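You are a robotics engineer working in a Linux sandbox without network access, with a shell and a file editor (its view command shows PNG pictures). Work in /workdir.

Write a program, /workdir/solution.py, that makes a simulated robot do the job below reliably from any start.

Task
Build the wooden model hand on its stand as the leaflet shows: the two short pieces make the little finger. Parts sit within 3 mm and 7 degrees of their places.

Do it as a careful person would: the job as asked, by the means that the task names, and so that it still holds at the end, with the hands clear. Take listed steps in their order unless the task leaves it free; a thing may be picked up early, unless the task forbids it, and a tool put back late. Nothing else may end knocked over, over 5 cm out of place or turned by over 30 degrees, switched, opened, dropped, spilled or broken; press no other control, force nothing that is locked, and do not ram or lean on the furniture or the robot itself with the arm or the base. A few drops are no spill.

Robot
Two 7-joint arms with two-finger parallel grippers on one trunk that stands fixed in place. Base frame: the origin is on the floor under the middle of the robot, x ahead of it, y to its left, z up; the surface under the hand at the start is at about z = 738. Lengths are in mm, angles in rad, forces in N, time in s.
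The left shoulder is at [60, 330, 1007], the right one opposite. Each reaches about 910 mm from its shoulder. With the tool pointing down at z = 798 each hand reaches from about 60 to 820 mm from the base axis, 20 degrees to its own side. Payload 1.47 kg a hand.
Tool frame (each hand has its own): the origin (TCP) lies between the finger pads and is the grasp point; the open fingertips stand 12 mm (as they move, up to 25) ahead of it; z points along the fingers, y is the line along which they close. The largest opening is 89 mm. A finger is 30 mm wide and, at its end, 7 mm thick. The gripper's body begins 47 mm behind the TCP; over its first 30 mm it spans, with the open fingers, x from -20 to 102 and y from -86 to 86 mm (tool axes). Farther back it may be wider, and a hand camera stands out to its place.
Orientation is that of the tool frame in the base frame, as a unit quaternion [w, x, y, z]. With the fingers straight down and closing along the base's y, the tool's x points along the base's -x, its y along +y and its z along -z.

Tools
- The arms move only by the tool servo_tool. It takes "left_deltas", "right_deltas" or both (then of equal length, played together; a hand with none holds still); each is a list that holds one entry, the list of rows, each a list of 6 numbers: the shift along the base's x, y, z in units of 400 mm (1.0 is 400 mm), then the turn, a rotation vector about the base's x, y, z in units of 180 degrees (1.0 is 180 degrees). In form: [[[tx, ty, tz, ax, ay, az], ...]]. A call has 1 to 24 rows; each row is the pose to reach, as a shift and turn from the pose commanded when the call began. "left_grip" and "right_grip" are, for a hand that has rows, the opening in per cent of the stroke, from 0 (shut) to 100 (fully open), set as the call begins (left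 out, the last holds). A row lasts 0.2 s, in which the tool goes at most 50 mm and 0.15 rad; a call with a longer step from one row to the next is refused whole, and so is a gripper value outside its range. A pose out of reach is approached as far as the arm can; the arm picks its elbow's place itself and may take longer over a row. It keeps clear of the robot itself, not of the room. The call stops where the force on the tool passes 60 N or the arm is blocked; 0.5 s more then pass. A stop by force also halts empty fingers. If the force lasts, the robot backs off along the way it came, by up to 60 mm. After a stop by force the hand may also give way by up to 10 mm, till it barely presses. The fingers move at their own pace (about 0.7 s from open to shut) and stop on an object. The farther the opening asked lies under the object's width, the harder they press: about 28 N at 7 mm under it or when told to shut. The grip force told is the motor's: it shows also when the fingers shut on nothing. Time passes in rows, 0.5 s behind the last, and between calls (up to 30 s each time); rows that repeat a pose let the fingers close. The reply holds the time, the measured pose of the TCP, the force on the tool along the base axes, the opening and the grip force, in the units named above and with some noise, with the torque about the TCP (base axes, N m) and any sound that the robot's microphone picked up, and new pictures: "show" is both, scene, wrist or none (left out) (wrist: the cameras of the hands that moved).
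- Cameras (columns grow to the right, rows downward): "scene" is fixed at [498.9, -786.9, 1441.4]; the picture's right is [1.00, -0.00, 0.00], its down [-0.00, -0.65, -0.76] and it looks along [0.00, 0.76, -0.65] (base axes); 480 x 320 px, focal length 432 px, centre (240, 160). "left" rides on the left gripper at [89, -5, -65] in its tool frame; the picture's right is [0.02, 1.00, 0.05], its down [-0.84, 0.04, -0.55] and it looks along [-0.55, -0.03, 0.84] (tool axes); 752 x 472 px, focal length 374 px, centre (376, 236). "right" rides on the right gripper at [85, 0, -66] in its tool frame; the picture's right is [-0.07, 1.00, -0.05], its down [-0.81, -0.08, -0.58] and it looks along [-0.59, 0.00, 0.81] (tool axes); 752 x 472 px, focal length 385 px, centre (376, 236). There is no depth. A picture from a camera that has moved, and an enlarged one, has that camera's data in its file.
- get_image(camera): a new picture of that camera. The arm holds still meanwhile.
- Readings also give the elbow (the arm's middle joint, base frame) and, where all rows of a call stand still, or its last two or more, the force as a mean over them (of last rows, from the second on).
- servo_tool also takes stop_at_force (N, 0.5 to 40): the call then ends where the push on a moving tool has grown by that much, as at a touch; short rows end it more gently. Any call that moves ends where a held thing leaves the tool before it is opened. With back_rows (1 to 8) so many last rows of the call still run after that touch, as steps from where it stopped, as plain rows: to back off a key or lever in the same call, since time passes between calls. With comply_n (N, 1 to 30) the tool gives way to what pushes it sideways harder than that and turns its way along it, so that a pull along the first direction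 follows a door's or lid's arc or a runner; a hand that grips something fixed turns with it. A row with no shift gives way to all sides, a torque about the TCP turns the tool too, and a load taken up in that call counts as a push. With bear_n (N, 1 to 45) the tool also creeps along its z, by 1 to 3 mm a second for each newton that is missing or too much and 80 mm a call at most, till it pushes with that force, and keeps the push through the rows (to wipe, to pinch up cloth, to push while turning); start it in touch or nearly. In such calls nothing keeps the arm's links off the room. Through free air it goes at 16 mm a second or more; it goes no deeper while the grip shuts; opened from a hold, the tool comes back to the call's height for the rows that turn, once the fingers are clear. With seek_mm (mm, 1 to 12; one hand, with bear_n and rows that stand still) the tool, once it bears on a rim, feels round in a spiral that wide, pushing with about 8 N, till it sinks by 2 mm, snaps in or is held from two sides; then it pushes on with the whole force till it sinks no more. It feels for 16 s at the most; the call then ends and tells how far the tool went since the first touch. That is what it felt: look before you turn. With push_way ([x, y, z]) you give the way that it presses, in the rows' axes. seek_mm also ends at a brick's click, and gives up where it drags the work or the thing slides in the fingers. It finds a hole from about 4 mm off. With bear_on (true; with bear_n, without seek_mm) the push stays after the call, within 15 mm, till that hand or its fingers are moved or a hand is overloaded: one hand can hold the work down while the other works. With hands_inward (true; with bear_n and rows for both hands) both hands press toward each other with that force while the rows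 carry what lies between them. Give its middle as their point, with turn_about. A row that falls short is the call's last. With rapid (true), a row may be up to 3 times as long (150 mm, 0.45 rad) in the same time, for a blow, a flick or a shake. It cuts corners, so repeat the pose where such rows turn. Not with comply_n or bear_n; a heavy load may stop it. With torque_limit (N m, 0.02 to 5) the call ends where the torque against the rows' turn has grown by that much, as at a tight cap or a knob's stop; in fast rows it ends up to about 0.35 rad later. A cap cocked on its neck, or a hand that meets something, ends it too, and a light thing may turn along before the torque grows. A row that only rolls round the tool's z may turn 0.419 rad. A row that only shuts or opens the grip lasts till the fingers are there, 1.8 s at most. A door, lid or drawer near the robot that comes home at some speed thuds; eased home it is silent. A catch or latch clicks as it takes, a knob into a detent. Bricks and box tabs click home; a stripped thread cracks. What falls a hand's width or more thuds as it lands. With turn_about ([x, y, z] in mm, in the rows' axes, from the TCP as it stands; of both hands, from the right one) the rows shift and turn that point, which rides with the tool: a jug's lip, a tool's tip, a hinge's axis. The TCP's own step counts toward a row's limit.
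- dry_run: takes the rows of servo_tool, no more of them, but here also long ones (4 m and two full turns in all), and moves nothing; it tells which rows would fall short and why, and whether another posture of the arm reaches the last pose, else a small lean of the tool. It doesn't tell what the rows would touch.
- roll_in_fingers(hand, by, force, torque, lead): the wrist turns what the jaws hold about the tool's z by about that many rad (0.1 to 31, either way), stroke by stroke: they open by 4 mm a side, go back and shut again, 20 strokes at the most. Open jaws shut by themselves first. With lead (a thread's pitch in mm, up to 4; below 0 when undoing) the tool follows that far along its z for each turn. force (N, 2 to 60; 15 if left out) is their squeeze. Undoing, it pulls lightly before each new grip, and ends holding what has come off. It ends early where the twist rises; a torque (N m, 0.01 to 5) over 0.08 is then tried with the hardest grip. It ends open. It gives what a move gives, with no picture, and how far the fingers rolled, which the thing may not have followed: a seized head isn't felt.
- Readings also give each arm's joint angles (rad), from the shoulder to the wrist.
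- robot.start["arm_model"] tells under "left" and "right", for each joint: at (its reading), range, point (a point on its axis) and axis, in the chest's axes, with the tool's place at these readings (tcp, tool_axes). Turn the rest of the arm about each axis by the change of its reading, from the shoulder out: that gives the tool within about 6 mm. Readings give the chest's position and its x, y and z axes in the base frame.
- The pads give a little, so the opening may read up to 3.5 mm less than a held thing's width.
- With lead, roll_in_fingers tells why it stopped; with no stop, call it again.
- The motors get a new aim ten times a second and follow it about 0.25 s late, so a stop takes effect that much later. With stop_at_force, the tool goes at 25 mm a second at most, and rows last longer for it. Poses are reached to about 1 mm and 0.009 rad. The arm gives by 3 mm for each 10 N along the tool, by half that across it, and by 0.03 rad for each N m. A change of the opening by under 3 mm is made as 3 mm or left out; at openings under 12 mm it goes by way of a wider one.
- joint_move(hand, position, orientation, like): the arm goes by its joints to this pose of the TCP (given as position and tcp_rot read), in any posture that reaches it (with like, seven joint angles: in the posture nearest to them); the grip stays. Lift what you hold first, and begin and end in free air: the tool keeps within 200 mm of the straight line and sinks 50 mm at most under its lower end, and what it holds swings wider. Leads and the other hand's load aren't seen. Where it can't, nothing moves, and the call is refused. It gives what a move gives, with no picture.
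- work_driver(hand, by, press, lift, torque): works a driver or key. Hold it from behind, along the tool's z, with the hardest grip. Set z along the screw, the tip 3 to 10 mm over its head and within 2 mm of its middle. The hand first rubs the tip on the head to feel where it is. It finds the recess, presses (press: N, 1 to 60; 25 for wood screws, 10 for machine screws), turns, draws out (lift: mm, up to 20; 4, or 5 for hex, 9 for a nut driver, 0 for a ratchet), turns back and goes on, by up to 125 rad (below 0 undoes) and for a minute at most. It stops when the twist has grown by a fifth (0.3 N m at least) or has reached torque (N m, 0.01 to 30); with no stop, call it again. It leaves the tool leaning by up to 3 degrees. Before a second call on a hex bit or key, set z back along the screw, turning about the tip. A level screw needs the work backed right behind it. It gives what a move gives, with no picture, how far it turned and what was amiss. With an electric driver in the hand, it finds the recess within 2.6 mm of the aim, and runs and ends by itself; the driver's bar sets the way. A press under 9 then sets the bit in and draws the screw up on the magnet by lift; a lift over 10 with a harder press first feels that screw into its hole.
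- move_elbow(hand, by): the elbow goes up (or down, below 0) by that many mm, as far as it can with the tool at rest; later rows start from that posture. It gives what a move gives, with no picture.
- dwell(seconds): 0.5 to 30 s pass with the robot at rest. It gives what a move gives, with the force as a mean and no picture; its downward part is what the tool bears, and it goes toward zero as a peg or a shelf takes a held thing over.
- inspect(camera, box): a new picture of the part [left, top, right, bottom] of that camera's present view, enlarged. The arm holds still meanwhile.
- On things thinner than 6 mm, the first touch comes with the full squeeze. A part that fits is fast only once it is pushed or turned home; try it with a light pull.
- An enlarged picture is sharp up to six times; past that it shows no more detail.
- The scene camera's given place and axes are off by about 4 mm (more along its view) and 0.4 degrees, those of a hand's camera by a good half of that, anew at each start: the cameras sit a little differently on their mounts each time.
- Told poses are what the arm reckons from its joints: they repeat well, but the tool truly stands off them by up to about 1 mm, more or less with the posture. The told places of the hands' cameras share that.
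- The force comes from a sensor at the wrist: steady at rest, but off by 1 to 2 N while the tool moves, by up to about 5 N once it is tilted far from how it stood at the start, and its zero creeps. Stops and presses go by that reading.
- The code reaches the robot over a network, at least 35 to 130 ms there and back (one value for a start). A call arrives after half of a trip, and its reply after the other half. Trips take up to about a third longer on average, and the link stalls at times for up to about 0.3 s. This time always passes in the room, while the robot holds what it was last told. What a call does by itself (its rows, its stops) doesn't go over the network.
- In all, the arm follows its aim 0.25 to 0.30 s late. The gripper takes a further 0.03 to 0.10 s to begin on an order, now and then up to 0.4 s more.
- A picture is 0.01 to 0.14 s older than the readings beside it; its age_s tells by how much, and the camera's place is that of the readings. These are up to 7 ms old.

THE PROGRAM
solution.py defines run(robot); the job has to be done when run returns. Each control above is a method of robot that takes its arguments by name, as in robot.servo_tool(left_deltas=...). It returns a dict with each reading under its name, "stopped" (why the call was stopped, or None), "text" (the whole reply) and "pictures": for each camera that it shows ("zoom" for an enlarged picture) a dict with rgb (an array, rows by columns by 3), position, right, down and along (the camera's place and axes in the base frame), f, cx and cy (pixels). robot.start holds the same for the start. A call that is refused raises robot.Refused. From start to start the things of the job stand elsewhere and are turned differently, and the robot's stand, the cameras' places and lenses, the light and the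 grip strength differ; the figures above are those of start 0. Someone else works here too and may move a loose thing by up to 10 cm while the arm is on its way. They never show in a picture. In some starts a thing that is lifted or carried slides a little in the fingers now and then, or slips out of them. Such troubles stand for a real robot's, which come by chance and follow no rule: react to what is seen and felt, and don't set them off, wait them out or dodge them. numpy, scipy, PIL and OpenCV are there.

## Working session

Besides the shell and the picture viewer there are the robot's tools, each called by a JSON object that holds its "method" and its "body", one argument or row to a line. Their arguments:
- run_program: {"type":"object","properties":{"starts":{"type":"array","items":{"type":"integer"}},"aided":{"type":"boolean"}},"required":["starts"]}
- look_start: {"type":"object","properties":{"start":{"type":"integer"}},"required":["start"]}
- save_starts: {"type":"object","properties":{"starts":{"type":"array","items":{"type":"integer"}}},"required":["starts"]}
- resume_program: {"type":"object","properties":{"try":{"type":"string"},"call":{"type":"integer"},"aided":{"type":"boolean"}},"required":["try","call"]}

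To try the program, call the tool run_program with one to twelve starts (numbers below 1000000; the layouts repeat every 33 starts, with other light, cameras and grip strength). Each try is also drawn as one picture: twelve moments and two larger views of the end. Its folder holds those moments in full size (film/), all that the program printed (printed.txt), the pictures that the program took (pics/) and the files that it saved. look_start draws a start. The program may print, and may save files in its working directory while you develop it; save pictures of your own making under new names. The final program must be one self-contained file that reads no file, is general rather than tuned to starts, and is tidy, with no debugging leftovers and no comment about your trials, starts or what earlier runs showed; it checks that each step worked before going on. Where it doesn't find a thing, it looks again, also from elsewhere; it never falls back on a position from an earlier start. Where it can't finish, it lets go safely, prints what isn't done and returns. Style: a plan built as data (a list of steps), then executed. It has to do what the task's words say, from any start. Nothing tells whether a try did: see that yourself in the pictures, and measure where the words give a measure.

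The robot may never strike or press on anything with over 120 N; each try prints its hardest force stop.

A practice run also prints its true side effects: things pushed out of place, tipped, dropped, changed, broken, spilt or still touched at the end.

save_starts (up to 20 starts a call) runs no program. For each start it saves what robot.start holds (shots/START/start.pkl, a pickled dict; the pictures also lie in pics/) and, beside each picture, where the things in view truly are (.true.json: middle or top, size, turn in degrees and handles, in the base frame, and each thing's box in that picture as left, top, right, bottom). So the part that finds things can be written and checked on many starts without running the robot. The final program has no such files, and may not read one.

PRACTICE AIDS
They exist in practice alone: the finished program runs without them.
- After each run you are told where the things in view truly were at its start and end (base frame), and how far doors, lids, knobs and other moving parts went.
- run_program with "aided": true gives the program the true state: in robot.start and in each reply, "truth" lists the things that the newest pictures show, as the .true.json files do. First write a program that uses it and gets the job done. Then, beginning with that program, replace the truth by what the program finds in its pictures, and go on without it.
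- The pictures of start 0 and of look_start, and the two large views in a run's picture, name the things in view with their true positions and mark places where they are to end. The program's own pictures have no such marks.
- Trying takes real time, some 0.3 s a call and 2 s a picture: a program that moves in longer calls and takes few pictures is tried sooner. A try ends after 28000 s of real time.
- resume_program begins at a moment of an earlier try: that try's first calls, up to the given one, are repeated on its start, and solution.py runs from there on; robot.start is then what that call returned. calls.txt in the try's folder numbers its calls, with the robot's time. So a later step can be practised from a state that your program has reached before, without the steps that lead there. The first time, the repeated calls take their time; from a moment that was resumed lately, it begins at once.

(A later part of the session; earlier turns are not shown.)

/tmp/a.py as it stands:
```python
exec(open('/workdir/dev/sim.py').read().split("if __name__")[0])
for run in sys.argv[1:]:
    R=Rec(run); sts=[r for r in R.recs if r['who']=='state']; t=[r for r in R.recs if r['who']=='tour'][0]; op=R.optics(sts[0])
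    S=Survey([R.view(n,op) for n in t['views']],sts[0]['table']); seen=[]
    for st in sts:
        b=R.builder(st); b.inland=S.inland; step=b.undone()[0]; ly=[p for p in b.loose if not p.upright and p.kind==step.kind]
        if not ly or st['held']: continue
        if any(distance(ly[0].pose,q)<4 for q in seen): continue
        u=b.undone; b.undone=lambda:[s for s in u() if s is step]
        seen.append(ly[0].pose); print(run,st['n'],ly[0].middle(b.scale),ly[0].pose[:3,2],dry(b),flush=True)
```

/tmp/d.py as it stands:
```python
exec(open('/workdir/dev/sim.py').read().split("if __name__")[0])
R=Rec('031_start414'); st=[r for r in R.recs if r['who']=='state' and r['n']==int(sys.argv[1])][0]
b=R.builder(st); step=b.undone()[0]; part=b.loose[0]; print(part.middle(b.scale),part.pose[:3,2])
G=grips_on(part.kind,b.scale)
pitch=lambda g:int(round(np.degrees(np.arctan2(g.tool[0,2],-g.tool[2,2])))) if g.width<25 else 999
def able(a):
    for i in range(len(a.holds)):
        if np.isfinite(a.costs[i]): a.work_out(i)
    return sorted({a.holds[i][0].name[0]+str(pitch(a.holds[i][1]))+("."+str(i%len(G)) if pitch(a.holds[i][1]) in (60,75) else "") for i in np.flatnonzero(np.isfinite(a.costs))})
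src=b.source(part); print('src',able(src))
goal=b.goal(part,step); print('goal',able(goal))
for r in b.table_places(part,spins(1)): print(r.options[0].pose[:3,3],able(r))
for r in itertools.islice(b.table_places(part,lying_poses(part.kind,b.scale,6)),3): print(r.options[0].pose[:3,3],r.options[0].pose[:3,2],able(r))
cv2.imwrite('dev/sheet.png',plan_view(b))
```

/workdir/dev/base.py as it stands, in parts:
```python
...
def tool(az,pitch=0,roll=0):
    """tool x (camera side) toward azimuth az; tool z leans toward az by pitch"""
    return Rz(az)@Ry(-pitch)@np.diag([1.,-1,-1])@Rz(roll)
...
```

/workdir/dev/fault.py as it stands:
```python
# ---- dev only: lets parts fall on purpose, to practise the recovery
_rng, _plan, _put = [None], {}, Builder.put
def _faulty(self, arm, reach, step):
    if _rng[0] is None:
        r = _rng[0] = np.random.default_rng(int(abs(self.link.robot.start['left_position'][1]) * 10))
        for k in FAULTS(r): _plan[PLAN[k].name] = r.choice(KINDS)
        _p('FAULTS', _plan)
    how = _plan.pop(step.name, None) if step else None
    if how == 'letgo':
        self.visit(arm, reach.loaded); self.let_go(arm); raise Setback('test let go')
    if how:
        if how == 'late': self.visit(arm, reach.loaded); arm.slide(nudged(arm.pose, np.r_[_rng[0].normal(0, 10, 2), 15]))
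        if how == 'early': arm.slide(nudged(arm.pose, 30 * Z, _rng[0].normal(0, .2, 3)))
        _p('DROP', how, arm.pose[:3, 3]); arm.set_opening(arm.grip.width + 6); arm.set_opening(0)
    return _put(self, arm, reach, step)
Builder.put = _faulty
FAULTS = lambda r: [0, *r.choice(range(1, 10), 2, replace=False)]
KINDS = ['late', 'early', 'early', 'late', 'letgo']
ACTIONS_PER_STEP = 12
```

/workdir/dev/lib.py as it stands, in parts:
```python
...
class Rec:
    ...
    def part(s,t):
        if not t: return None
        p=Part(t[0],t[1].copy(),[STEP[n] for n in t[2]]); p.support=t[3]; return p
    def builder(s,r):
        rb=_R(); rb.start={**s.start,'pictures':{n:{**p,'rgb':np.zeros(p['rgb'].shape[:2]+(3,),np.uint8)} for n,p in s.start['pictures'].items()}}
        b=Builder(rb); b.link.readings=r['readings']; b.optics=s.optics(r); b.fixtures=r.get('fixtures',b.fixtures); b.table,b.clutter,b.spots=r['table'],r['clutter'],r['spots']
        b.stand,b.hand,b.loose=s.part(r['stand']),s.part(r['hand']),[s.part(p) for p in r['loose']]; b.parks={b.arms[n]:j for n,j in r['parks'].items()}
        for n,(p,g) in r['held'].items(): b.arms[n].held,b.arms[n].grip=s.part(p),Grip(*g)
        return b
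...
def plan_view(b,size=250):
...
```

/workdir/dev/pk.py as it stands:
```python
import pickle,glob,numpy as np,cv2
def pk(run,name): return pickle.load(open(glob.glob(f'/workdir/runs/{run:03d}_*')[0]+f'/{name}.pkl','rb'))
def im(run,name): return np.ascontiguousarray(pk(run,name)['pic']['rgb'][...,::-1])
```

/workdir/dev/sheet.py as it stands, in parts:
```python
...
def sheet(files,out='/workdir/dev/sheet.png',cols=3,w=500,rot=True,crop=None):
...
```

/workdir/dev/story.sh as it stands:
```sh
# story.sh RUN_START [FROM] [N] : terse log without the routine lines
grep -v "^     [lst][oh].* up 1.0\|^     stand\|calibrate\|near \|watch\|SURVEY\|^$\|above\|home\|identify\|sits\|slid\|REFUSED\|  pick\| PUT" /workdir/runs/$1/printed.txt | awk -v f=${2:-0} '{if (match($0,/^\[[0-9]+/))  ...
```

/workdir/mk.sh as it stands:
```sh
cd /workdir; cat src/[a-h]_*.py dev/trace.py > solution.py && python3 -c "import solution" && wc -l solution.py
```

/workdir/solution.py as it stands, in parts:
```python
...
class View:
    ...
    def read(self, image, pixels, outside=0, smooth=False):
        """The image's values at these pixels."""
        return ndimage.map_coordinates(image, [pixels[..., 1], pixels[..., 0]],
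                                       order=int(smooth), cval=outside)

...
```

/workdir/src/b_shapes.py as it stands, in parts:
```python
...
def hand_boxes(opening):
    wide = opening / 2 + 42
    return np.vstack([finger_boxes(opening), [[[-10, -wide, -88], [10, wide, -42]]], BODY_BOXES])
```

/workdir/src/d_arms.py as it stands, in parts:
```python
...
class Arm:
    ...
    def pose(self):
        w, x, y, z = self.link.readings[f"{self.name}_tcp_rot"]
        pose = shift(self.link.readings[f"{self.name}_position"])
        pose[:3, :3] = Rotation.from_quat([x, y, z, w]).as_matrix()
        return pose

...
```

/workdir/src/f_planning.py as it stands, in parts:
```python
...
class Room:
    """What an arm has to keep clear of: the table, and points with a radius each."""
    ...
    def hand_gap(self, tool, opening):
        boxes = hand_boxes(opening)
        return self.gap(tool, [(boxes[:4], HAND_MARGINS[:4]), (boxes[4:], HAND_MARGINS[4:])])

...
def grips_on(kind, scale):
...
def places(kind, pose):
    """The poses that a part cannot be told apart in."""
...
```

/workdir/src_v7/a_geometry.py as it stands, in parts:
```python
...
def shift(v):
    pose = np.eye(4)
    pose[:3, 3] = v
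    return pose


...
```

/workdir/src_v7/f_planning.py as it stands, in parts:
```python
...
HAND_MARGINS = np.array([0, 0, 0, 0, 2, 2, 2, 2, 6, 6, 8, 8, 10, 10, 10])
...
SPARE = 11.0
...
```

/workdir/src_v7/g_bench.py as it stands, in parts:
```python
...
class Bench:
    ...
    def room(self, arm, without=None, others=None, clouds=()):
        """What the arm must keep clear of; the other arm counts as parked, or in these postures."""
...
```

```bash
cd /workdir && cat dev/t10.py; diff -r src src_v7 | head -120
```

```text
# t10.py RUN N : plans for pieces that lie at random free places near the way of a carry
exec(open('/workdir/dev/sim.py').read().split("if __name__")[0])
import io
N=int(sys.argv[1])
for run in sys.argv[2:]:
  R=Rec(run); sts=[r for r in R.recs if r['who']=='state']; t=[r for r in R.recs if r['who']=='tour'][0]; op=R.optics(sts[0])
  S=Survey([R.view(n,op) for n in t['views']],sts[0]['table']); [S.accept(R.part(p)) for p in [sts[0]['stand'],*sts[0]['loose']]]; C=S.clutter()
  sts=[s for s in sts if s['hand'] and not s['held']]; rng=np.random.default_rng(int(run)); out=[]
  while len(out)<N:
    st=sts[rng.integers(len(sts))]; b=R.builder(st); b.clutter=C; b.inland=S.inland; step=b.undone()[0]; p=[p for p in b.loose if p.kind==step.kind][0]
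    xy=p.pose[:2,3]+rng.random()*(b.stand.pose[:2,3]-p.pose[:2,3])+rng.normal(0,55,2)
    if not cells_at(S.top&ndimage.binary_dilation(S.inland,iterations=8),xy[None])[0]: continue
    lev=15.1 if np.linalg.norm(xy-b.stand.pose[:2,3])<50 else 12 if cells_at(ndimage.binary_erosion(S.boards),xy[None])[0] else 0
    p.pose=shift([*xy,b.table+lev*b.scale])@lying_poses(p.kind,b.scale,36)[rng.integers(36)]
    if b.room(b.arms['left'],p).gap(shift(2*Z)@p.pose,[(b.scale*BOX[p.kind],0)])<-.5: continue
    u=b.undone; b.undone=lambda:[s for s in u() if s is step]; b.loose=[q for q in b.loose if q is p or q.kind!=p.kind]
    p0=p.pose.copy()
    with contextlib.redirect_stdout(io.StringIO()) as o: r=dry(b)
    out.append(r)
    if r[0]=='F':
        pickle.dump((R.start,st,C,S.inland,p0),open(f'/workdir/dev/hard/{run}_{len(out)}.pkl','wb'))
        c=np.int32([(620-xy[1])/2.4,(1100-xy[0])/2.4]); im=plan_view(b); cv2.circle(im,tuple(map(int,c)),14,(255,0,255)); cv2.imwrite(f'/tmp/fail_{run}_{len(out)}.png',cv2.resize(cv2.getRectSubPix(im,(120,120),tuple(map(float,c))),(240,240)))
    if r[0]=='F': print(' ',run,step.kind,xy.round(),lev,'stand %.0f'%np.linalg.norm(xy-b.stand.pose[:2,3]),'leaflet %.0f'%((xy-S.leaflets[0].middle)@S.leaflets[0].back),r,o.getvalue().strip()[-30:],flush=True)
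  print(run,sum(r[0]=='o' for r in out),'/',N,flush=True)
diff -r src/b_shapes.py src_v7/b_shapes.py
114d113
< MIDDLE = {kind: inside.mean(0) * Z for kind, inside in INSIDE.items()}
155,161c154
<         return carry(self.pose, MIDDLE[self.kind] * scale)
< 
<     def both_ways(self, scale):
<         """Its pose, and the one in which it rests on the same spot the other way round."""
<         if self.upright and self.kind in PIECES:
<             return [self.pose]
<         return [self.pose, nudged(self.pose, 0 * Z, np.pi * Z, self.middle(scale))]
---
>         return carry(self.pose, HEIGHT[self.kind] * scale / 2 * Z)
165c158
<         return carry(self.pose, HEIGHT[self.kind] * scale / 2 * Z), 15 + 0.6 * HEIGHT[self.kind]
---
>         return self.middle(scale), 15 + 0.6 * HEIGHT[self.kind]
diff -r src/d_arms.py src_v7/d_arms.py
7,10c7,9
< # A grip's tool pose is given in the frame of the part. The pads reach "dip" mm past the part's
< # middle; on a lying part they feel their way down by that much, as the table may stop them.
< LEAST_DIP, MOST_DIP = 4.0, 8.5
< Grip = namedtuple("Grip", "cost tool width dip", defaults=[5.5])
---
> # A grip's tool pose is given in the frame of the part. In a scant grip the pads reach so little
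> # past the part's middle that they would miss it if the table stopped them early.
> Grip = namedtuple("Grip", "cost tool width scant", defaults=[False])
diff -r src/e_survey.py src_v7/e_survey.py
88c88
<             @ shift(-MIDDLE[kind] * scale) for spin in spins(count) for side in sides]
---
>             @ shift(-HEIGHT[kind] * scale / 2 * Z) for spin in spins(count) for side in sides]
135c135
<         """The lower edges of the kit's leaflet, which is the nearest, and of one that stands to its right."""
---
>         """The lower edges of the kit's leaflet and of one that stands to its right."""
145,149c145,147
<         leaflets, chosen = [], likely & (np.linalg.norm(points, axis=1) < FARTHEST + 120)
<         while len(leaflets) < 2 and chosen.sum() > 20:
<             middle, back, right, _ = longest_edge(points[chosen], ways[chosen])
<             chosen = likely & (np.abs((points - middle) @ back) < 12)
<             leaflet = longest_edge(points[chosen], ways[chosen])
---
>         leaflets = []
>         while len(leaflets) < 2 and likely.sum() > 20:
>             leaflet = longest_edge(points[likely], ways[likely])
153,154c151
<             likely &= (ways @ back > 0.8) & ((points - leaflet.middle) @ right > leaflet.half)
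<             chosen = likely
---
>             likely &= (ways @ leaflet.back > 0.8) & ((points - leaflet.middle) @ leaflet.right > leaflet.half)
185c182,183
<         return Guess(likeness.max(), kind, Part(kind, pose).both_ways(self.optics.scale))
---
>         reverse = nudged(pose, 0 * Z, np.pi * Z, Part(kind, pose).middle(self.optics.scale))
>         return Guess(likeness.max(), kind, [pose, reverse])
301,302c299
<                 seen = [self.match(part.kind, part.both_ways(scale), views),
<                         *readings(part.middle(scale)[:2], 0.4, 0.05, views)]
---
>                 seen = [self.match(part.kind, [part.pose], views), *readings(part.middle(scale)[:2], 0.4, 0.05, views)]
diff -r src/f_planning.py src_v7/f_planning.py
8a9
> DIP = 5.5
11,12c12,14
< # A part leaves its place by "lift" mm along "up".
< Place = namedtuple("Place", "cost pose up lift lying", defaults=[LIFT, False])
---
> # A part leaves its place by "lift" mm along "up". Over the last "dip" mm the fingers feel their
> # way down to it, as they may touch the table there.
> Place = namedtuple("Place", "cost pose up lift dip", defaults=[LIFT, 0])
66c68
<         over = nudged(tool, place.lying * grip.dip * Z)
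---
>         over = nudged(tool, place.dip * Z)
143c145
<     awkward = itertools.product(np.radians([-110, -90, -75, -60, -45, -33, 110, 120]), (9,))
---
>     awkward = itertools.product(np.radians([-110, -90, -75, -60, -40, 110, 120]), (9,))
153,154c155
<         past = sorted(np.max(np.sign(pitch) * (across - contact)[np.abs(heights - height) < 0.6])
<                       for height in heights[line].min() + np.arange(length))
---
>         beside = across[np.abs(heights - heights[line].min() - length / 2) < 0.6] - contact
157c158
<             yield Grip(0.5 * pitch ** 2 + weakness, tool, width, min(past[-6], MOST_DIP))
---
>             yield Grip(0.5 * pitch ** 2 + weakness, tool, width, min(beside.max(), -beside.min()) < DIP)
205c206
<     return [Place(abs(lean), pose, unit(Z + lean * axis), lying=True) for pose in poses for lean in (0, 0.5, -0.5)]
---
>     return [Place(abs(lean), pose, unit(Z + lean * axis), dip=DIP) for pose in poses for lean in (0, 0.5, -0.5)]
216c217
<     costs = [np.inf if place.lying and grip.dip < LEAST_DIP else place.cost for place in options]
---
>     costs = [np.inf if grip.scant and place.dip else place.cost for place in options]
diff -r src/h_builder.py src_v7/h_builder.py
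201,202c201,202
<             rivals = [Part(rival.kind, part.pose @ shift(self.scale * MIDDLE[part.kind]) @ turn(flip * X)
<                            @ shift(-self.scale * MIDDLE[rival.kind])) for rival in rivals for flip in (0, np.pi)]
---
>             rivals = [Part(rival.kind, part.pose @ shift(self.scale * HEIGHT[part.kind] / 2 * Z) @ turn(flip * X)
>                            @ shift(-self.scale * HEIGHT[rival.kind] / 2 * Z)) for rival in rivals for flip in (0, np.pi)]
223c223
<             seen = self.grasp(arm, part, grip, take.place.lying * grip.dip)
---
>             seen = self.grasp(arm, part, grip, take.place.dip)
326c326
<         low, high = reach.place.pose[:3, 3], held.sphere(self.scale)[0]
---
>         low, high = reach.place.pose[:3, 3], held.middle(self.scale)
```

```bash
cd /workdir && mkdir -p dev/hard && (timeout 3000 python dev/t10.py 4 $(seq 363 378) > /tmp/t10a.txt 2>&1 &) ; (timeout 3000 python dev/t10.py 4 $(seq 379 395) > /tmp/t10b.txt 2>&1 &) ; sh mk.sh; cat dev/fault.py >> solution.py; cat >> solution.py <<'E'
KINDS=['early','early','late']; FAULTS=lambda r:[5,9]; ACTIONS_PER_STEP=20
E
python -c "import ast;ast.parse(open('solution.py').read())"
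```

```text
2227 solution.py
```

{"method": "run_program", "body": {
  "starts": [429,432,436,441,444,447,452,459]
}}

```text
start 429: the program ran to its end; ended at 785 s after 526 calls; force stops 0; side effects: none; picture: runs/032_start429/film.png
truly, at the start (base frame, mm): wrist stand middle [641.0, -176.0, 770.0], turned 92.0 degrees; wooden palm middle [710.0, -268.0, 788.0], turned 46.0 degrees; long finger joint middle [393.0, -69.0, 762.0], turned -94.0 degrees; long fingertip middle [478.0, -163.0, 764.0], turned -6.0 degrees; long finger joint middle [473.0, 99.0, 762.0], turned 154.0 degrees; long fingertip middle [585.0, 161.0, 764.0], turned 152.0 degrees; long finger joint middle [637.0, -52.0, 762.0], turned 53.0 degrees; long fingertip middle [585.0, 16.0, 776.0], turned -32.0 degrees; short finger joint middle [466.0, -107.0, 756.0], turned 127.0 degrees; short fingertip middle [431.0, 66.0, 757.0], turned -150.0 degrees; thick thumb middle [536.0, -39.0, 780.0], turned 70.0 degrees; peg board middle [516.0, 6.0, 748.0], turned -69.0 degrees
truly, at the end (base frame, mm): wrist stand middle [641.0, -176.0, 770.0], turned 92.0 degrees; wooden palm middle [641.0, -183.0, 837.0], turned 91.0 degrees; long finger joint middle [641.0, -187.0, 900.0], turned -33.0 degrees; long fingertip middle [641.0, -187.0, 938.0], turned 85.0 degrees; long finger joint middle [642.0, -210.0, 894.0], turned -160.0 degrees; long fingertip middle [641.0, -164.0, 934.0], turned -162.0 degrees; long finger joint middle [641.0, -164.0, 895.0], turned 113.0 degrees; long fingertip middle [642.0, -210.0, 933.0], turned -2.0 degrees; short finger joint middle [641.0, -141.0, 883.0], turned -89.0 degrees; short fingertip middle [641.0, -141.0, 908.0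], turned 160.0 degrees; thick thumb middle [642.0, -247.0, 849.0], turned 124.0 degrees; grooved post middle [736.0, -408.0, 820.0], turned -64.0 degrees

start 432: the program ran to its end; ended at 810 s after 534 calls; force stops 0; side effects: none; picture: runs/032_start432/film.png
truly, at the start (base frame, mm): wrist stand middle [626.0, -78.0, 767.0], turned 95.0 degrees; wooden palm middle [816.0, -179.0, 782.0], turned -96.0 degrees; long finger joint middle [574.0, 128.0, 771.0], turned 175.0 degrees; long fingertip middle [646.0, 326.0, 744.0], turned 41.0 degrees; long finger joint middle [552.0, 10.0, 759.0], turned 167.0 degrees; long fingertip middle [471.0, -34.0, 760.0], turned -100.0 degrees; long finger joint middle [517.0, 46.0, 771.0], turned -50.0 degrees; long fingertip middle [517.0, -12.0, 760.0], turned 1.0 degrees; short finger joint middle [638.0, 139.0, 754.0], turned -15.0 degrees; short fingertip middle [699.0, 88.0, 754.0], turned 124.0 degrees; thick thumb middle [712.0, 12.0, 764.0], turned 29.0 degrees; peg board middle [520.0, 102.0, 746.0], turned -46.0 degrees
truly, at the end (base frame, mm): wrist stand middle [626.0, -78.0, 767.0], turned 95.0 degrees; wooden palm middle [626.0, -71.0, 827.0], turned -87.0 degrees; long finger joint middle [626.0, -68.0, 884.0], turned 104.0 degrees; long fingertip middle [624.0, -47.0, 914.0], turned 139.0 degrees; long finger joint middle [627.0, -89.0, 880.0], turned -54.0 degrees; long fingertip middle [627.0, -89.0, 915.0], turned 143.0 degrees; long finger joint middle [624.0, -47.0, 879.0], turned -106.0 degrees; long fingertip middle [626.0, -68.0, 918.0], turned -130.0 degrees; short finger joint middle [628.0, -109.0, 868.0], turned 95.0 degrees; short fingertip middle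 [628.0, -109.0, 891.0], turned -106.0 degrees; thick thumb middle [622.0, -13.0, 837.0], turned 15.0 degrees; door lever middle [649.0, 734.0, 1017.0], turned to -0.0 degrees (shut 0.0, open 40.0)
truly, parts that move: door lever turns from 0 (shut) to 40 (open) degrees: -0 at the start, -0 to -0 on the way, -0 at the end

start 436: the program ran to its end; ended at 1225 s after 604 calls; force stops 0; side effects: none; picture: runs/032_start436/film.png
truly, at the start (base frame, mm): wrist stand middle [624.0, 70.0, 768.0], turned -33.0 degrees; wooden palm middle [842.0, 26.0, 783.0], turned -50.0 degrees; long finger joint middle [487.0, -44.0, 761.0], turned 115.0 degrees; long fingertip middle [478.0, 36.0, 762.0], turned 167.0 degrees; long finger joint middle [463.0, 170.0, 772.0], turned 98.0 degrees; long fingertip middle [584.0, -26.0, 762.0], turned 20.0 degrees; long finger joint middle [648.0, -28.0, 761.0], turned 34.0 degrees; long fingertip middle [722.0, 102.0, 762.0], turned -125.0 degrees; short finger joint middle [526.0, -91.0, 755.0], turned -5.0 degrees; short fingertip middle [541.0, 270.0, 756.0], turned 176.0 degrees; thick thumb middle [769.0, -183.0, 765.0], turned -19.0 degrees; peg board middle [418.0, 131.0, 747.0], turned -29.0 degrees; leaflet middle [783.0, 265.0, 862.0], turned -34.0 degrees
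truly, at the end (base frame, mm): wrist stand middle [624.0, 70.0, 768.0], turned -33.0 degrees; wooden palm middle [618.0, 74.0, 827.0], turned -34.0 degrees; long finger joint middle [598.0, 87.0, 878.0], turned 129.0 degrees; long fingertip middle [478.0, 36.0, 762.0], turned 167.0 degrees; long finger joint middle [633.0, 64.0, 879.0], turned 64.0 degrees; long fingertip middle [584.0, -26.0, 762.0], turned 20.0 degrees; long finger joint middle [615.0, 76.0, 883.0], turned 9.0 degrees; long fingertip middle [492.0, -49.0, 746.0], turned -178.0 degrees; short finger joint middle [700.0, -31.0, 746.0], turned -45.0 degrees; short fingertip middle [541.0, 270.0, 756.0], turned 176.0 degrees; thick thumb middle [571.0, 106.0, 837.0], turned -21.0 degrees; door lever middle [461.0, 784.0, 1019.0], turned to -0.0 degrees (shut 0.0, open 40.0)
truly, parts that move: light switch rocker turns from -7 (shut) to 7 (open) degrees: 7 at the start, 7 to 7 on the way, 7 at the end; door lever turns from 0 (shut) to 40 (open) degrees: -0 at the start, -0 to -0 on the way, -0 at the end

start 441: the program ran to its end; ended at 889 s after 582 calls; force stops 0; side effects: none; picture: runs/032_start441/film.png
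truly, at the start (base frame, mm): wrist stand middle [361.0, -129.0, 768.0], turned -70.0 degrees; wooden palm middle [545.0, -34.0, 783.0], turned -133.0 degrees; long finger joint middle [502.0, 188.0, 760.0], turned 111.0 degrees; long fingertip middle [623.0, 82.0, 745.0], turned -74.0 degrees; long finger joint middle [411.0, 71.0, 772.0], turned 162.0 degrees; long fingertip middle [368.0, 90.0, 761.0], turned 119.0 degrees; long finger joint middle [369.0, -24.0, 760.0], turned -32.0 degrees; long fingertip middle [327.0, 91.0, 761.0], turned 72.0 degrees; short finger joint middle [506.0, 106.0, 766.0], turned -59.0 degrees; short fingertip middle [511.0, -112.0, 755.0], turned 139.0 degrees; thick thumb middle [504.0, -159.0, 765.0], turned 136.0 degrees; grooved post middle [521.0, -403.0, 820.0], turned -110.0 degrees; grooved post middle [463.0, -382.0, 820.0], turned -110.0 degrees; leaflet middle [760.0, -103.0, 876.0], turned -90.0 degrees; sight stem middle [579.0, -424.0, 769.0], turned -110.0 degrees; post holder middle [521.0, -403.0, 748.0], turned -110.0 degrees
truly, at the end (base frame, mm): wrist stand middle [364.0, -133.0, 768.0], turned -70.0 degrees; wooden palm middle [362.0, -127.0, 827.0], turned -71.0 degrees; long finger joint middle [354.0, -104.0, 879.0], turned 70.0 degrees; long fingertip middle [354.0, -104.0, 914.0], turned 3.0 degrees; long finger joint middle [361.0, -124.0, 884.0], turned 124.0 degrees; long fingertip middle [368.0, -144.0, 915.0], turned 93.0 degrees; long finger joint middle [368.0, -144.0, 880.0], turned -117.0 degrees; long fingertip middle [360.0, -124.0, 919.0], turned 33.0 degrees; short finger joint middle [375.0, -163.0, 869.0], turned 69.0 degrees; short fingertip middle [375.0, -163.0, 891.0],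 turned -56.0 degrees; thick thumb middle [343.0, -73.0, 838.0], turned -136.0 degrees; grooved post middle [463.0, -382.0, 820.0], turned -110.0 degrees; grooved post middle [521.0, -403.0, 820.0], turned -110.0 degrees; peep sight middle [360.0, -457.0, 758.0], turned -70.0 degrees; post holder middle [521.0, -403.0, 748.0], turned -110.0 degrees; sight stem middle [579.0, -424.0, 769.0], turned -110.0 degrees

start 444: the program ran to its end; ended at 1018 s after 540 calls; force stops 0; side effects: none; picture: runs/032_start444/film.png
truly, at the start (base frame, mm): wrist stand middle [621.0, -79.0, 775.0], turned 69.0 degrees; wooden palm middle [705.0, -276.0, 791.0], turned -118.0 degrees; long finger joint middle [520.0, -234.0, 767.0], turned -59.0 degrees; long fingertip middle [528.0, -28.0, 768.0], turned 122.0 degrees; long finger joint middle [476.0, -83.0, 767.0], turned 152.0 degrees; long fingertip middle [367.0, 11.0, 768.0], turned 140.0 degrees; long finger joint middle [695.0, 16.0, 767.0], turned 38.0 degrees; long fingertip middle [407.0, 54.0, 768.0], turned -133.0 degrees; short finger joint middle [584.0, 221.0, 761.0], turned -101.0 degrees; short fingertip middle [440.0, -46.0, 761.0], turned 42.0 degrees; thick thumb middle [713.0, -64.0, 771.0], turned 173.0 degrees; peg board middle [524.0, 94.0, 753.0], turned 114.0 degrees; peep sight middle [691.0, -463.0, 764.0], turned -64.0 degrees; grooved post middle [800.0, -376.0, 825.0], turned -78.0 degrees; grooved post middle [860.0, -363.0, 825.0], turned -78.0 degrees
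truly, at the end (base frame, mm): wrist stand middle [621.0, -79.0, 775.0], turned 69.0 degrees; wooden palm middle [624.0, -72.0, 838.0], turned -110.0 degrees; long finger joint middle [633.0, -48.0, 893.0], turned -93.0 degrees; long fingertip middle [528.0, -28.0, 768.0], turned 122.0 degrees; long finger joint middle [625.0, -69.0, 898.0], turned 12.0 degrees; long fingertip middle [367.0, 11.0, 768.0], turned 140.0 degrees; long finger joint middle [618.0, -90.0, 894.0], turned 153.0 degrees; long fingertip middle [407.0, 54.0, 768.0], turned -133.0 degrees; short finger joint middle [764.0, -379.0, 751.0], turned -164.0 degrees; short fingertip middle [440.0, -46.0, 761.0], turned 42.0 degrees; thick thumb middle [644.0, -15.0, 850.0], turned 126.0 degrees; door lever middle [746.0, 670.0, 1024.0], turned to -0.0 degrees (shut 0.0, open 40.0); peep sight middle [691.0, -463.0, 764.0], turned -64.0 degrees
truly, parts that move: door lever turns from 0 (shut) to 40 (open) degrees: -0 at the start, -0 to -0 on the way, -0 at the end

start 447: the program ran to its end; ended at 953 s after 546 calls; force stops 0; side effects: none; picture: runs/032_start447/film.png
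truly, at the start (base frame, mm): wrist stand middle [516.0, -198.0, 765.0], turned -163.0 degrees; wooden palm middle [651.0, -295.0, 780.0], turned 174.0 degrees; long finger joint middle [325.0, -12.0, 757.0], turned -136.0 degrees; long fingertip middle [552.0, 217.0, 758.0], turned 87.0 degrees; long finger joint middle [387.0, -125.0, 757.0], turned -75.0 degrees; long fingertip middle [365.0, -83.0, 758.0], turned -46.0 degrees; long finger joint middle [316.0, 91.0, 757.0], turned -65.0 degrees; long fingertip middle [276.0, 49.0, 758.0], turned -24.0 degrees; short finger joint middle [497.0, -18.0, 752.0], turned -176.0 degrees; short fingertip middle [455.0, -243.0, 752.0], turned 96.0 degrees; thick thumb middle [671.0, -72.0, 762.0], turned 28.0 degrees; grooved post middle [632.0, -371.0, 817.0], turned -101.0 degrees; peg board middle [465.0, 70.0, 744.0], turned -66.0 degrees; grooved post middle [693.0, -382.0, 817.0], turned -101.0 degrees; post holder middle [693.0, -382.0, 745.0], turned -101.0 degrees; peep sight middle [693.0, -450.0, 758.0], turned -71.0 degrees
truly, at the end (base frame, mm): wrist stand middle [516.0, -198.0, 765.0], turned -163.0 degrees; wooden palm middle [509.0, -199.0, 825.0], turned 17.0 degrees; long finger joint middle [526.0, -194.0, 878.0], turned -164.0 degrees; long fingertip middle [526.0, -194.0, 912.0], turned 59.0 degrees; long finger joint middle [506.0, -200.0, 882.0], turned -88.0 degrees; long fingertip middle [506.0, -200.0, 916.0], turned -74.0 degrees; long finger joint middle [486.0, -207.0, 877.0], turned -108.0 degrees; long fingertip middle [486.0, -207.0, 911.0], turned -66.0 degrees; short finger joint middle [546.0, -188.0, 866.0], turned -92.0 degrees; short fingertip middle [546.0, -188.0,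 889.0], turned 171.0 degrees; thick thumb middle [454.0, -216.0, 836.0], turned -4.0 degrees; grooved post middle [632.0, -371.0, 817.0], turned -101.0 degrees; grooved post middle [693.0, -382.0, 817.0], turned -101.0 degrees; peep sight middle [693.0, -450.0, 758.0], turned -71.0 degrees; post holder middle [693.0, -382.0, 745.0], turned -101.0 degrees
truly, parts that move: door lever turns from 0 (shut) to 40 (open) degrees: -0 at the start, -0 to -0 on the way, -0 at the end

start 452: the program ran to its end; ended at 1420 s after 803 calls; force stops 0; side effects: mh low3 on the floor; picture: runs/032_start452/film.png
truly, at the start (base frame, mm): wrist stand middle [666.0, -207.0, 770.0], turned -170.0 degrees; wooden palm middle [817.0, -24.0, 787.0], turned 126.0 degrees; long finger joint middle [320.0, 114.0, 762.0], turned 88.0 degrees; long fingertip middle [514.0, 257.0, 763.0], turned 106.0 degrees; long finger joint middle [671.0, 81.0, 762.0], turned 101.0 degrees; long fingertip middle [414.0, 40.0, 775.0], turned 128.0 degrees; long finger joint middle [316.0, 58.0, 762.0], turned -11.0 degrees; long fingertip middle [451.0, 149.0, 775.0], turned -166.0 degrees; short finger joint middle [566.0, -110.0, 756.0], turned -158.0 degrees; short fingertip middle [493.0, -68.0, 756.0], turned -88.0 degrees; thick thumb middle [465.0, -9.0, 767.0], turned -77.0 degrees; peg board middle [451.0, 143.0, 747.0], turned -43.0 degrees; leaflet middle [776.0, 236.0, 868.0], turned -51.0 degrees
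truly, at the end (base frame, mm): wrist stand middle [666.0, -207.0, 770.0], turned -170.0 degrees; wooden palm middle [674.0, -205.0, 834.0], turned -171.0 degrees; long finger joint middle [677.0, -204.0, 895.0], turned 97.0 degrees; long fingertip middle [514.0, 257.0, 763.0], turned 106.0 degrees; long finger joint middle [655.0, -208.0, 891.0], turned 82.0 degrees; long fingertip middle [414.0, 40.0, 775.0], turned 128.0 degrees; long finger joint middle [699.0, -201.0, 889.0], turned -50.0 degrees; long fingertip middle [451.0, 149.0, 775.0], turned -166.0 degrees; short fingertip middle [493.0, -68.0, 756.0], turned -88.0 degrees; thick thumb middle [734.0, -195.0, 845.0], turned -135.0 degrees; light switch rocker middle [767.0, 472.0, 1191.0], turned to 7.0 degrees (shut -7.0, open 7.0); door lever middle [482.0, 771.0, 1018.0], turned to -0.0 degrees (shut 0.0, open 40.0)
truly, parts that move: light switch rocker turns from -7 (shut) to 7 (open) degrees: 7 at the start, 7 to 7 on the way, 7 at the end; door lever turns from 0 (shut) to 40 (open) degrees: -0 at the start, -0 to -0 on the way, -0 at the end

start 459: the program ran to its end; ended at 1459 s after 779 calls; force stops 0; side effects: mh low3 on the floor; picture: runs/032_start459/film.png
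truly, at the start (base frame, mm): wrist stand middle [534.0, -98.0, 767.0], turned -75.0 degrees; wooden palm middle [527.0, -229.0, 784.0], turned 29.0 degrees; long finger joint middle [577.0, 98.0, 772.0], turned -45.0 degrees; long fingertip middle [351.0, 195.0, 761.0], turned -39.0 degrees; long finger joint middle [445.0, 131.0, 772.0], turned 124.0 degrees; long fingertip middle [351.0, 115.0, 761.0], turned -72.0 degrees; long finger joint middle [453.0, 173.0, 772.0], turned 167.0 degrees; long fingertip middle [479.0, 53.0, 761.0], turned 15.0 degrees; short finger joint middle [351.0, -188.0, 754.0], turned 107.0 degrees; short fingertip middle [308.0, 178.0, 755.0], turned -45.0 degrees; thick thumb middle [400.0, -182.0, 764.0], turned 96.0 degrees; grooved post middle [465.0, -390.0, 819.0], turned -95.0 degrees; grooved post middle [527.0, -396.0, 819.0], turned -95.0 degrees; peg board middle [488.0, 132.0, 746.0], turned -83.0 degrees; post holder middle [527.0, -396.0, 747.0], turned -95.0 degrees; sight stem middle [588.0, -401.0, 768.0], turned -95.0 degrees
truly, at the end (base frame, mm): wrist stand middle [534.0, -98.0, 767.0], turned -75.0 degrees; wooden palm middle [536.0, -105.0, 829.0], turned 105.0 degrees; long finger joint middle [532.0, -88.0, 883.0], turned -15.0 degrees; long fingertip middle [351.0, 195.0, 761.0], turned -39.0 degrees; long finger joint middle [543.0, -129.0, 882.0], turned -177.0 degrees; long fingertip middle [351.0, 115.0, 761.0], turned -72.0 degrees; long finger joint middle [537.0, -108.0, 887.0], turned -134.0 degrees; long fingertip middle [479.0, 53.0, 761.0], turned 15.0 degrees; short fingertip middle [308.0, 178.0, 755.0], turned -45.0 degrees; thick thumb middle [552.0, -162.0, 840.0], turned 179.0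 degrees; grooved post middle [465.0, -390.0, 819.0], turned -95.0 degrees; grooved post middle [527.0, -396.0, 819.0], turned -95.0 degrees; peep sight middle [356.0, -486.0, 759.0], turned -74.0 degrees; post holder middle [527.0, -396.0, 747.0], turned -95.0 degrees; sight stem middle [588.0, -401.0, 768.0], turned -95.0 degrees; top rail middle [371.0, -591.0, 744.0], turned -131.0 degrees
truly, parts that move: light switch rocker turns from -7 (shut) to 7 (open) degrees: 7 at the start, 7 to 7 on the way, 7 at the end
```

```bash
cd /workdir && cat src/[a-h]_*.py > solution.py; for s in 436 444 452 459; do echo == $s; n=$(grep -m1 DROP runs/032_start$s/printed.txt | sed -E 's/^\[([0-9]+).*/\1/'); sh dev/story.sh 032_start$s $n 400 | grep -v "sight \| palm \[" | head -32; done; cat /tmp/t10a.txt /tmp/t10b.txt
```

```text
== 436
[223] DROP late [666.4 58.8 980.5]
[224] SOUND heard: thud, thud
little finger's joint: the short joint is no longer in the fingers
 long tip [758. 126. 747.] up -0.0 yaw 135 m1.35 s0.89 
 short joint [726. 116. 747.] up -0.0 yaw -156 m1.23 s0.81
[262] CHOOSE little finger's joint left [741. 109. 748.] cost 2.5+1.5+0.3 z[ 0.87 -0. 0.5 ] to [496. -49. 767.]
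[273] grasp l long tip 0.95 e70 d[ 0.2 -0.4 0.7] r[-0.9 0.9 0. ]
[288] STOP servo_tool 3: F
[290] CHOOSE little finger's joint left [730. 105. 748.] cost 0.1+0.4+0.4 z[-0.09 -0.99 -0.07] to [707. 157. 771.]
little finger's joint: the short joint had to be pushed into the open
 long tip [491. -49. 748.] up -0.0 yaw 94 m1.40 s0.92 
 short joint [743. 43. 748.] up -0.0 yaw -177 m1.27 s0.81
[335] CHOOSE little finger's joint right [743. 32. 748.] cost 0.9+1.1+1.1 z[-0.35 -0.57 0.74] to [752. 68. 771.]
[341] STOP servo_tool 6: F
little finger's joint: the short joint had to be pushed into the open
 long tip [491. -49. 748.] up -0.1 yaw 94 m1.63 s0.91 
 short joint [755. 15. 748.] up -0.0 yaw -141 m1.29 s0.82
[377] CHOOSE little finger's joint right [763. 6. 748.] cost 0.9+0.4+0.4 z[-0.81 -0.58 0.1 ] to [765. 27. 772.]
little finger's joint: the short joint had to be pushed into the open
 long tip [492. -49. 747.] up -0.0 yaw 1 m1.68 s0.96 
 short joint [703. -48. 747.] up -0.0 yaw -131 m1.30 s0.84
[423] CHOOSE little finger's joint right [712. -56. 748.] cost 0.6+0.3+0.3 z[-0.47 -0.85 -0.22] to [708. -25. 773.]
little finger's joint: the short joint had to be pushed into the open
 long tip [491. -50. 747.] up -0.0 yaw 1 m1.66 s0.93 
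 short joint [ 638. -130. 747.] up -0.0 yaw -139 m1.32 s0.84
[466] CHOOSE little finger's joint right [ 645. -139. 748.] cost 0.1+0.3+0.3 z[-0.14 -0.99 -0.02] to [ 622. -160. 771.]
little finger's joint: the short joint had to be pushed into the open
 long tip [491. -49. 747.] up -0.0 yaw 1 m1.66 s0.93 
 short joint [704. 35. 748.] up -0.0 yaw -86 m1.33 s0.85
[510] CHOOSE little finger's joint right [715. 36. 748.] cost 0.9+1.2+1.2 z[-0.82 -0.57 -0.05] to [702. 50. 771.]
little finger's joint: the short joint had to be pushed into the open
 long tip [491. -50. 748.] up -0.1 yaw 1 m1.65 s0.92 
== 444
[234] DROP late [ 611.2 -127.5 992.1]
[235] SOUND heard: thud, thud
little finger's joint: the short joint is no longer in the fingers
 short joint [ 766. -383. 751.] up 0.0 yaw -165 m1.24 s0.77
little finger's joint: no grip on the short joint is in reach
 short joint [ 765. -383. 751.] up 0.0 yaw -164 m1.42 s0.73
little finger's joint: no grip on the short joint is in reach
 short joint [ 765. -383. 751.] up 0.0 yaw -165 m1.46 s0.75
little finger's joint: no grip on the short joint is in reach
 short joint [ 765. -383. 752.] up 0.1 yaw -164 m1.43 s0.74
little finger's joint: no grip on the short joint is in reach
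 short joint [ 765. -383. 751.] up 0.1 yaw -164 m1.44 s0.74
little finger's joint: no grip on the short joint is in reach
 short joint [ 766. -383. 751.] up 0.0 yaw -164 m1.48 s0.77
little finger's joint: no grip on the short joint is in reach
 short joint [ 765. -383. 751.] up 0.0 yaw -164 m1.43 s0.73
little finger's joint: no grip on the short joint is in reach
 short joint [ 765. -383. 751.] up 0.0 yaw -165 m1.46 s0.75
little finger's joint: no grip on the short joint is in reach
 short joint [ 765. -383. 752.] up 0.1 yaw -164 m1.42 s0.73
little finger's joint: no grip on the short joint is in reach
Not done: little finger's joint, index finger's tip, middle finger's tip, ring finger's tip, little finger's tip
[539] END
== 452
[221] DROP late [ 625.9 -219.6 989.7]
[222] SOUND heard: thud, thud
little finger's joint: the short joint is no longer in the fingers
little finger's joint: no short joint is in sight
little finger's joint: no short joint is in sight
little finger's joint: no short joint is in sight
little finger's joint: no short joint is in sight
little finger's joint: no short joint is in sight
little finger's joint: no short joint is in sight
little finger's joint: no short joint is in sight
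little finger's joint: no short joint is in sight
little finger's joint: no short joint is in sight
Not done: little finger's joint, index finger's tip, middle finger's tip, ring finger's tip, little finger's tip
[802] END
== 459
[224] DROP early [ 348.1 -182.5 882.2]
[225] SOUND heard: thud, thud, thud
little finger's joint: the short joint is no longer in the fingers
little finger's joint: no short joint is in sight
little finger's joint: no short joint is in sight
little finger's joint: no short joint is in sight
little finger's joint: no short joint is in sight
little finger's joint: no short joint is in sight
little finger's joint: no short joint is in sight
little finger's joint: no short joint is in sight
little finger's joint: no short joint is in sight
little finger's joint: no short joint is in sight
Not done: little finger's joint, index finger's tip, middle finger's tip, ring finger's tip, little finger's tip
[779] END
363 4 / 4
364 4 / 4
365 4 / 4
366 4 / 4
  367 long tip [ 578. -113.] 0 stand 68 leaflet -219 FAIL 38s j0  ip on the long tip is in reach
367 3 / 4
  368 long tip [853.  18.] 0 stand 83 leaflet -85 FAIL 1s j0  ip on the long tip is in reach
368 3 / 4
369 4 / 4
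  370 short joint [478. -49.] 0 stand 189 leaflet -345 FAIL 552s j83 PUSHr[-55.  23.] PUSHr[92. 38.] r0/0.1>REST PUSHl[-92. -38.] PUSHr[92. 38.] PUSHl[-92. -38.] PUSHr[92. 38.] PUSHl[-92. -38.] PUSHr[92. 38.] PUSHl[-92. -38.] PUSHr[92. 38.] PUSHl[-92. -38.] PUSHr[92. 38.] PUSHl[-92. -38.] PUSHr[92. 38.] PUSHl[-92. -38.] PUSHr[92. 38.] PUSHl[-92. -38.] PUSHr[92. 38.] PUSHl[-92. -38.] PUSHr[92. 38.] PUSHl[-92. -38.] PUSHr[92. 38.] PUSHl[-92. -38.] PUSHr[92. 38.] PUSHl[-92. -38.] PUSHr[92. 38.] PUSHl[-92. -38.] 
370 3 / 4
371 4 / 4
379 4 / 4
380 4 / 4
  381 short joint [ 504. -228.] 15.1 stand 33 leaflet -306 FAIL 37s j5 l40/0.8>REST on the short joint is in reach
381 3 / 4
382 4 / 4
  383 short tip [678.  88.] 0 stand 93 leaflet -207 FAIL 43s j0  p on the short tip is in reach
383 3 / 4
  384 long tip [667. 213.] 0 stand 77 leaflet -21 FAIL 10s j0  ip on the long tip is in reach
384 3 / 4
385 4 / 4
386 4 / 4
387 4 / 4
388 4 / 4
389 4 / 4
390 4 / 4
391 4 / 4
  392 short tip [604. 186.] 0 stand 106 leaflet -21 FAIL 14s j0  p on the short tip is in reach
392 3 / 4
393 4 / 4
394 4 / 4
395 4 / 4
```

```bash
cd /workdir && sed -i "s/Rec('031_start414')/Rec(sys.argv[2])/; s/part=b.loose\[0\]/part=[p for p in b.loose if p.kind==step.kind][0]/; s/in (60,75)/in (60,75,-33,-45)/; s/,3): print/,6): print/; s/for r in b.table_places(part,spins(1))/for r in itertools.islice(b.table_places(part,spins(1)),3)/" /tmp/d.py && cat >> /tmp/d.py <<'E'
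print(b.scale)
for i,g in enumerate(G):
    if pitch(g) in (60,75,-33,-45): print(i,pitch(g),g.tool[:3,3],round(g.dip,1),round(g.cost,1))
E
timeout 500 python /tmp/d.py 423 032_start436 | cut -c1-500
```

```text
[702.82 -48.21 747.36] [-0.75  0.66 -0.02]
src ['r-90', 'r999']
goal ['l-20', 'l0', 'r-20']
[ 584.   -112.    739.64] ['l-20', 'l0', 'l20', 'l40', 'l60.20', 'l60.21', 'l60.22', 'l60.23', 'l60.24', 'l60.64', 'l60.65', 'l60.66', 'l60.67', 'r-20', 'r0', 'r20', 'r40', 'r60.20', 'r60.21', 'r60.22', 'r60.23', 'r60.24', 'r60.64', 'r60.65', 'r60.66', 'r60.67']
[536.    12.   739.64] ['l-20', 'l0', 'l20', 'l40', 'l60.20', 'l60.21', 'l60.22', 'l60.23', 'l60.24', 'l60.64', 'l60.65', 'l60.66', 'l60.67', 'r-20', 'r0', 'r20', 'r40', 'r60.20', 'r60.21', 'r60.22', 'r60.23', 'r60.24', 'r60.64', 'r60.65', 'r60.66', 'r60.67']
[432.   -32.   739.64] ['l-20', 'l0', 'l20', 'l40', 'l60.20', 'l60.21', 'l60.22', 'l60.23', 'l60.24', 'l60.64', 'l60.65', 'l60.66', 'l60.67', 'r-20', 'r0', 'r20', 'r40', 'r60.20', 'r60.21', 'r60.22', 'r60.23', 'r60.24', 'r60.64', 'r60.65', 'r60.66', 'r60.67']
[ 584.   -100.38  747.18] [ 0.   -1.   -0.03] ['l-110', 'l-90', 'l110', 'l120', 'l90', 'l999', 'r-110', 'r-33.40', 'r-33.83', 'r-45.82', 'r-90', 'r110', 'r120', 'r90', 'r999']
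[ 573.94 -106.19  747.18] [ 0.87 -0.5  -0.03] ['l-110', 'l110', 'l120', 'l90', 'l999', 'r-110', 'r-90', 'r110', 'r120', 'r90', 'r999']
[ 573.94 -117.81  747.18] [ 0.87  0.5  -0.03] ['l-110', 'l-90', 'l110', 'l120', 'l90', 'l999', 'r-110', 'r110', 'r120', 'r90', 'r999']
[ 584.   -123.62  747.18] [ 0.    1.   -0.03] ['l-90', 'l90', 'l999', 'r-110', 'r-90', 'r110', 'r120', 'r90', 'r999']
[ 594.06 -117.81  747.18] [-0.87  0.5  -0.03] ['l-45.82', 'l-90', 'l999', 'r-110', 'r-45.82', 'r-90', 'r110', 'r120', 'r90', 'r999']
[ 594.06 -106.19  747.18] [-0.87 -0.5  -0.03] ['l-33.40', 'l-33.83', 'l-45.82', 'l-90', 'l90', 'l999', 'r-110', 'r-33.40', 'r-33.83', 'r-45.82', 'r-90', 'r999']
0.9452555090155355
20 60 [-20.14   0.    28.53] 1.5 3.2
21 60 [-17.64   0.    32.86] 1.5 3.2
22 60 [-14.14   0.    38.06] 2.0 3.9
23 60 [-10.64   0.    36.06] 6.5 3.9
24 60 [-7.14  0.   34.06] 8.5 3.9
25 75 [-19.02   0.    33.27] 2.0 4.0
26 75 [-16.52   0.    32.49] 4.8 4.0
27 75 [-13.02   0.    31.72] 8.5 4.1
28 75 [-9.52  0.   30.68] 8.5 4.0
29 75 [-6.02  0.   29.65] 8.5 4.0
39 -45 [19.28  0.   28.83] 3.3 2.6
40 -33 [17.19  0.   31.35] 4.8 2.4
63 60 [-20.14   0.    24.89] 3.5 2.1
64 60 [-17.64   0.    29.22] 3.5 2.1
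65 60 [-14.14   0.    34.42] 4.0 2.5
66 60 [-10.64   0.    32.42] 8.5 2.5
67 60 [-7.14  0.   30.42] 8.5 2.5
68 75 [-19.02   0.    29.63] 3.3 2.6
69 75 [-16.52   0.    28.85] 5.8 2.6
70 75 [-13.02   0.    28.08] 8.5 2.6
71 75 [-9.52  0.   27.04] 8.5 2.6
72 75 [-6.02  0.   26.01] 8.5 2.6
82 -45 [19.28  0.   25.19] 6.2 1.5
83 -33 [17.19  0.   27.71] 6.5 1.5
```

```bash
cd /workdir && python - <<'E'
exec(open('/workdir/dev/lib.py').read())
G=grips_on('short joint',.945); room=Room(0,[np.array([[1e3,0,0,0]])])
for i in (40,83,64,63,20):
    g=G[i]; B=hand_boxes(g.width+SPARE); print(g.tool, room.hand_gap(g.tool,g.width+SPARE)); print(g.tool[2,3]+(B*g.tool[2,:3]).min(1).sum(1)-HAND_MARGINS)
E
```

```text
[[ 0.84  0.   -0.54 17.19]
 [ 0.   -1.   -0.    0.  ]
 [-0.54  0.   -0.84 31.35]
 [ 0.    0.    0.    1.  ]] 2.091238369519278
[  2.09   2.09  13.72  13.72  33.91  33.91  42.46  42.46  55.13  52.78  74.48 111.23   9.58  45.09 131.03]
[[ 0.84  0.   -0.54 17.19]
 [ 0.   -1.   -0.    0.  ]
 [-0.54  0.   -0.84 27.71]
 [ 0.    0.    0.    1.  ]] -1.5470116304807213
[ -1.55  -1.55  10.09  10.09  30.27  30.27  38.82  38.82  51.49  49.15  70.85 107.59   5.94  41.45 127.39]
[[  0.5   -0.     0.87 -17.64]
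 [  0.    -1.    -0.     0.  ]
 [  0.87   0.    -0.5   29.22]
 [  0.     0.     0.     1.  ]] 3.386457820265015
[  3.39   3.39  14.38  14.38  21.82  21.82  31.25  31.25  35.56  27.67  31.68  12.99 109.84  90.2   60.25]
[[  0.5   -0.     0.87 -20.14]
 [  0.    -1.    -0.     0.  ]
 [  0.87   0.    -0.5   24.89]
 [  0.     0.     0.     1.  ]] -0.9436691986571795
[ -0.94  -0.94  10.05  10.05  17.49  17.49  26.92  26.92  31.23  23.34  27.35   8.66 105.51  85.87  55.92]
[[  0.5   -0.     0.87 -20.14]
 [  0.    -1.    -0.     0.  ]
 [  0.87   0.    -0.5   28.53]
 [  0.     0.     0.     1.  ]] 2.69458080134282
[  2.69   2.69  13.69  13.69  21.13  21.13  30.56  30.56  34.87  26.98  30.98  12.3  109.15  89.51  59.56]
```

```bash
cd /workdir && python - <<'E'
import sys; sys.path.insert(0,'/workdir/dev'); from ed import sub
sub('h',('''places(part.kind, shift(spot) @ pose), 2.0)''','''places(part.kind, shift(spot) @ pose), 1.0 if pose[2, 2] > 0.7 else 2.0)'''))
E
pkill -f t10.py; cat /tmp/t10a.txt | tail -8 | cut -c1-200; timeout 550 python /tmp/a.py 032_start436 & 
python - <<'E'
exec(open('/workdir/dev/sim.py').read().split("if __name__")[0])
R=Rec('032_start444'); st=[r for r in R.recs if r['who']=='state'][-1]; b=R.builder(st)
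R=Rec('031_start412'); st=[r for r in R.recs if r['who']=='state'][-1]; b2=R.builder(st)
a=cv2.imread('runs/032_start444/film.png')[600:,640:]; c=cv2.imread('runs/031_start412/film.png')[600:,640:]
cv2.imwrite('dev/sheet.png',np.vstack([np.hstack([plan_view(b),a]),np.hstack([plan_view(b2),c])]))
E
wait
```

```text
  368 long tip [853.  18.] 0 stand 83 leaflet -85 FAIL 1s j0  ip on the long tip is in reach
368 3 / 4
369 4 / 4
  370 short joint [478. -49.] 0 stand 189 leaflet -345 FAIL 552s j83 PUSHr[-55.  23.] PUSHr[92. 38.] r0/0.1>REST PUSHl[-92. -38.] PUSHr[92. 38.] PUSHl[-92. -38.] PUSHr[92. 38.] PUSHl[-92. -38.] PUSHr[
370 3 / 4
371 4 / 4
  372 long joint [562. 538.] 0 stand 84 leaflet -49 FAIL 7s j0   on the long joint is in reach
372 3 / 4
032_start436 262 [725.52 115.91 747.37] [-0.41  0.91 -0.04] ok   31s j18 l120_/4.3>LAY l90_/6.3>LAY r33_/5.0>REST l0/3.4
032_start436 335 [742.67  43.2  747.6 ] [-0.05  1.   -0.01] ok   34s j11 PUSHr[ -54. -129.] r90_/4.6>LAY r33_/5.0>REST l0/3.6
032_start436 377 [755.4   14.72 747.85] [-0.63  0.78 -0.03] ok   30s j9 r90_/10.4>LAY r33_/5.0>REST l0/3.6
032_start436 423 [702.82 -48.21 747.36] [-0.75  0.66 -0.02] ok   28s j10 r90_/4.8>LAY r33_/5.0>REST l0/3.4
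032_start436 466 [ 637.6  -129.94  747.28] [-0.65  0.76 -0.02] ok   38s j11 r90_/3.5>LAY r33_/5.0>REST l0/2.3
032_start436 510 [703.51  35.47 747.56] [-1.   -0.07 -0.01] ok   39s j13 r90_/10.3>LAY r33_/4.7>REST l0/3.4
032_start436 553 [705.31 -46.31 746.79] [-0.94 -0.33 -0.01] ok   31s j12 r45_/2.5>LAY r33_/5.0>REST l0/3.6
032_start436 595 [713.43 -74.78 747.07] [-0.81 -0.59  0.02] ok   12s j8 r33_/4.5>REST l0/3.6
```

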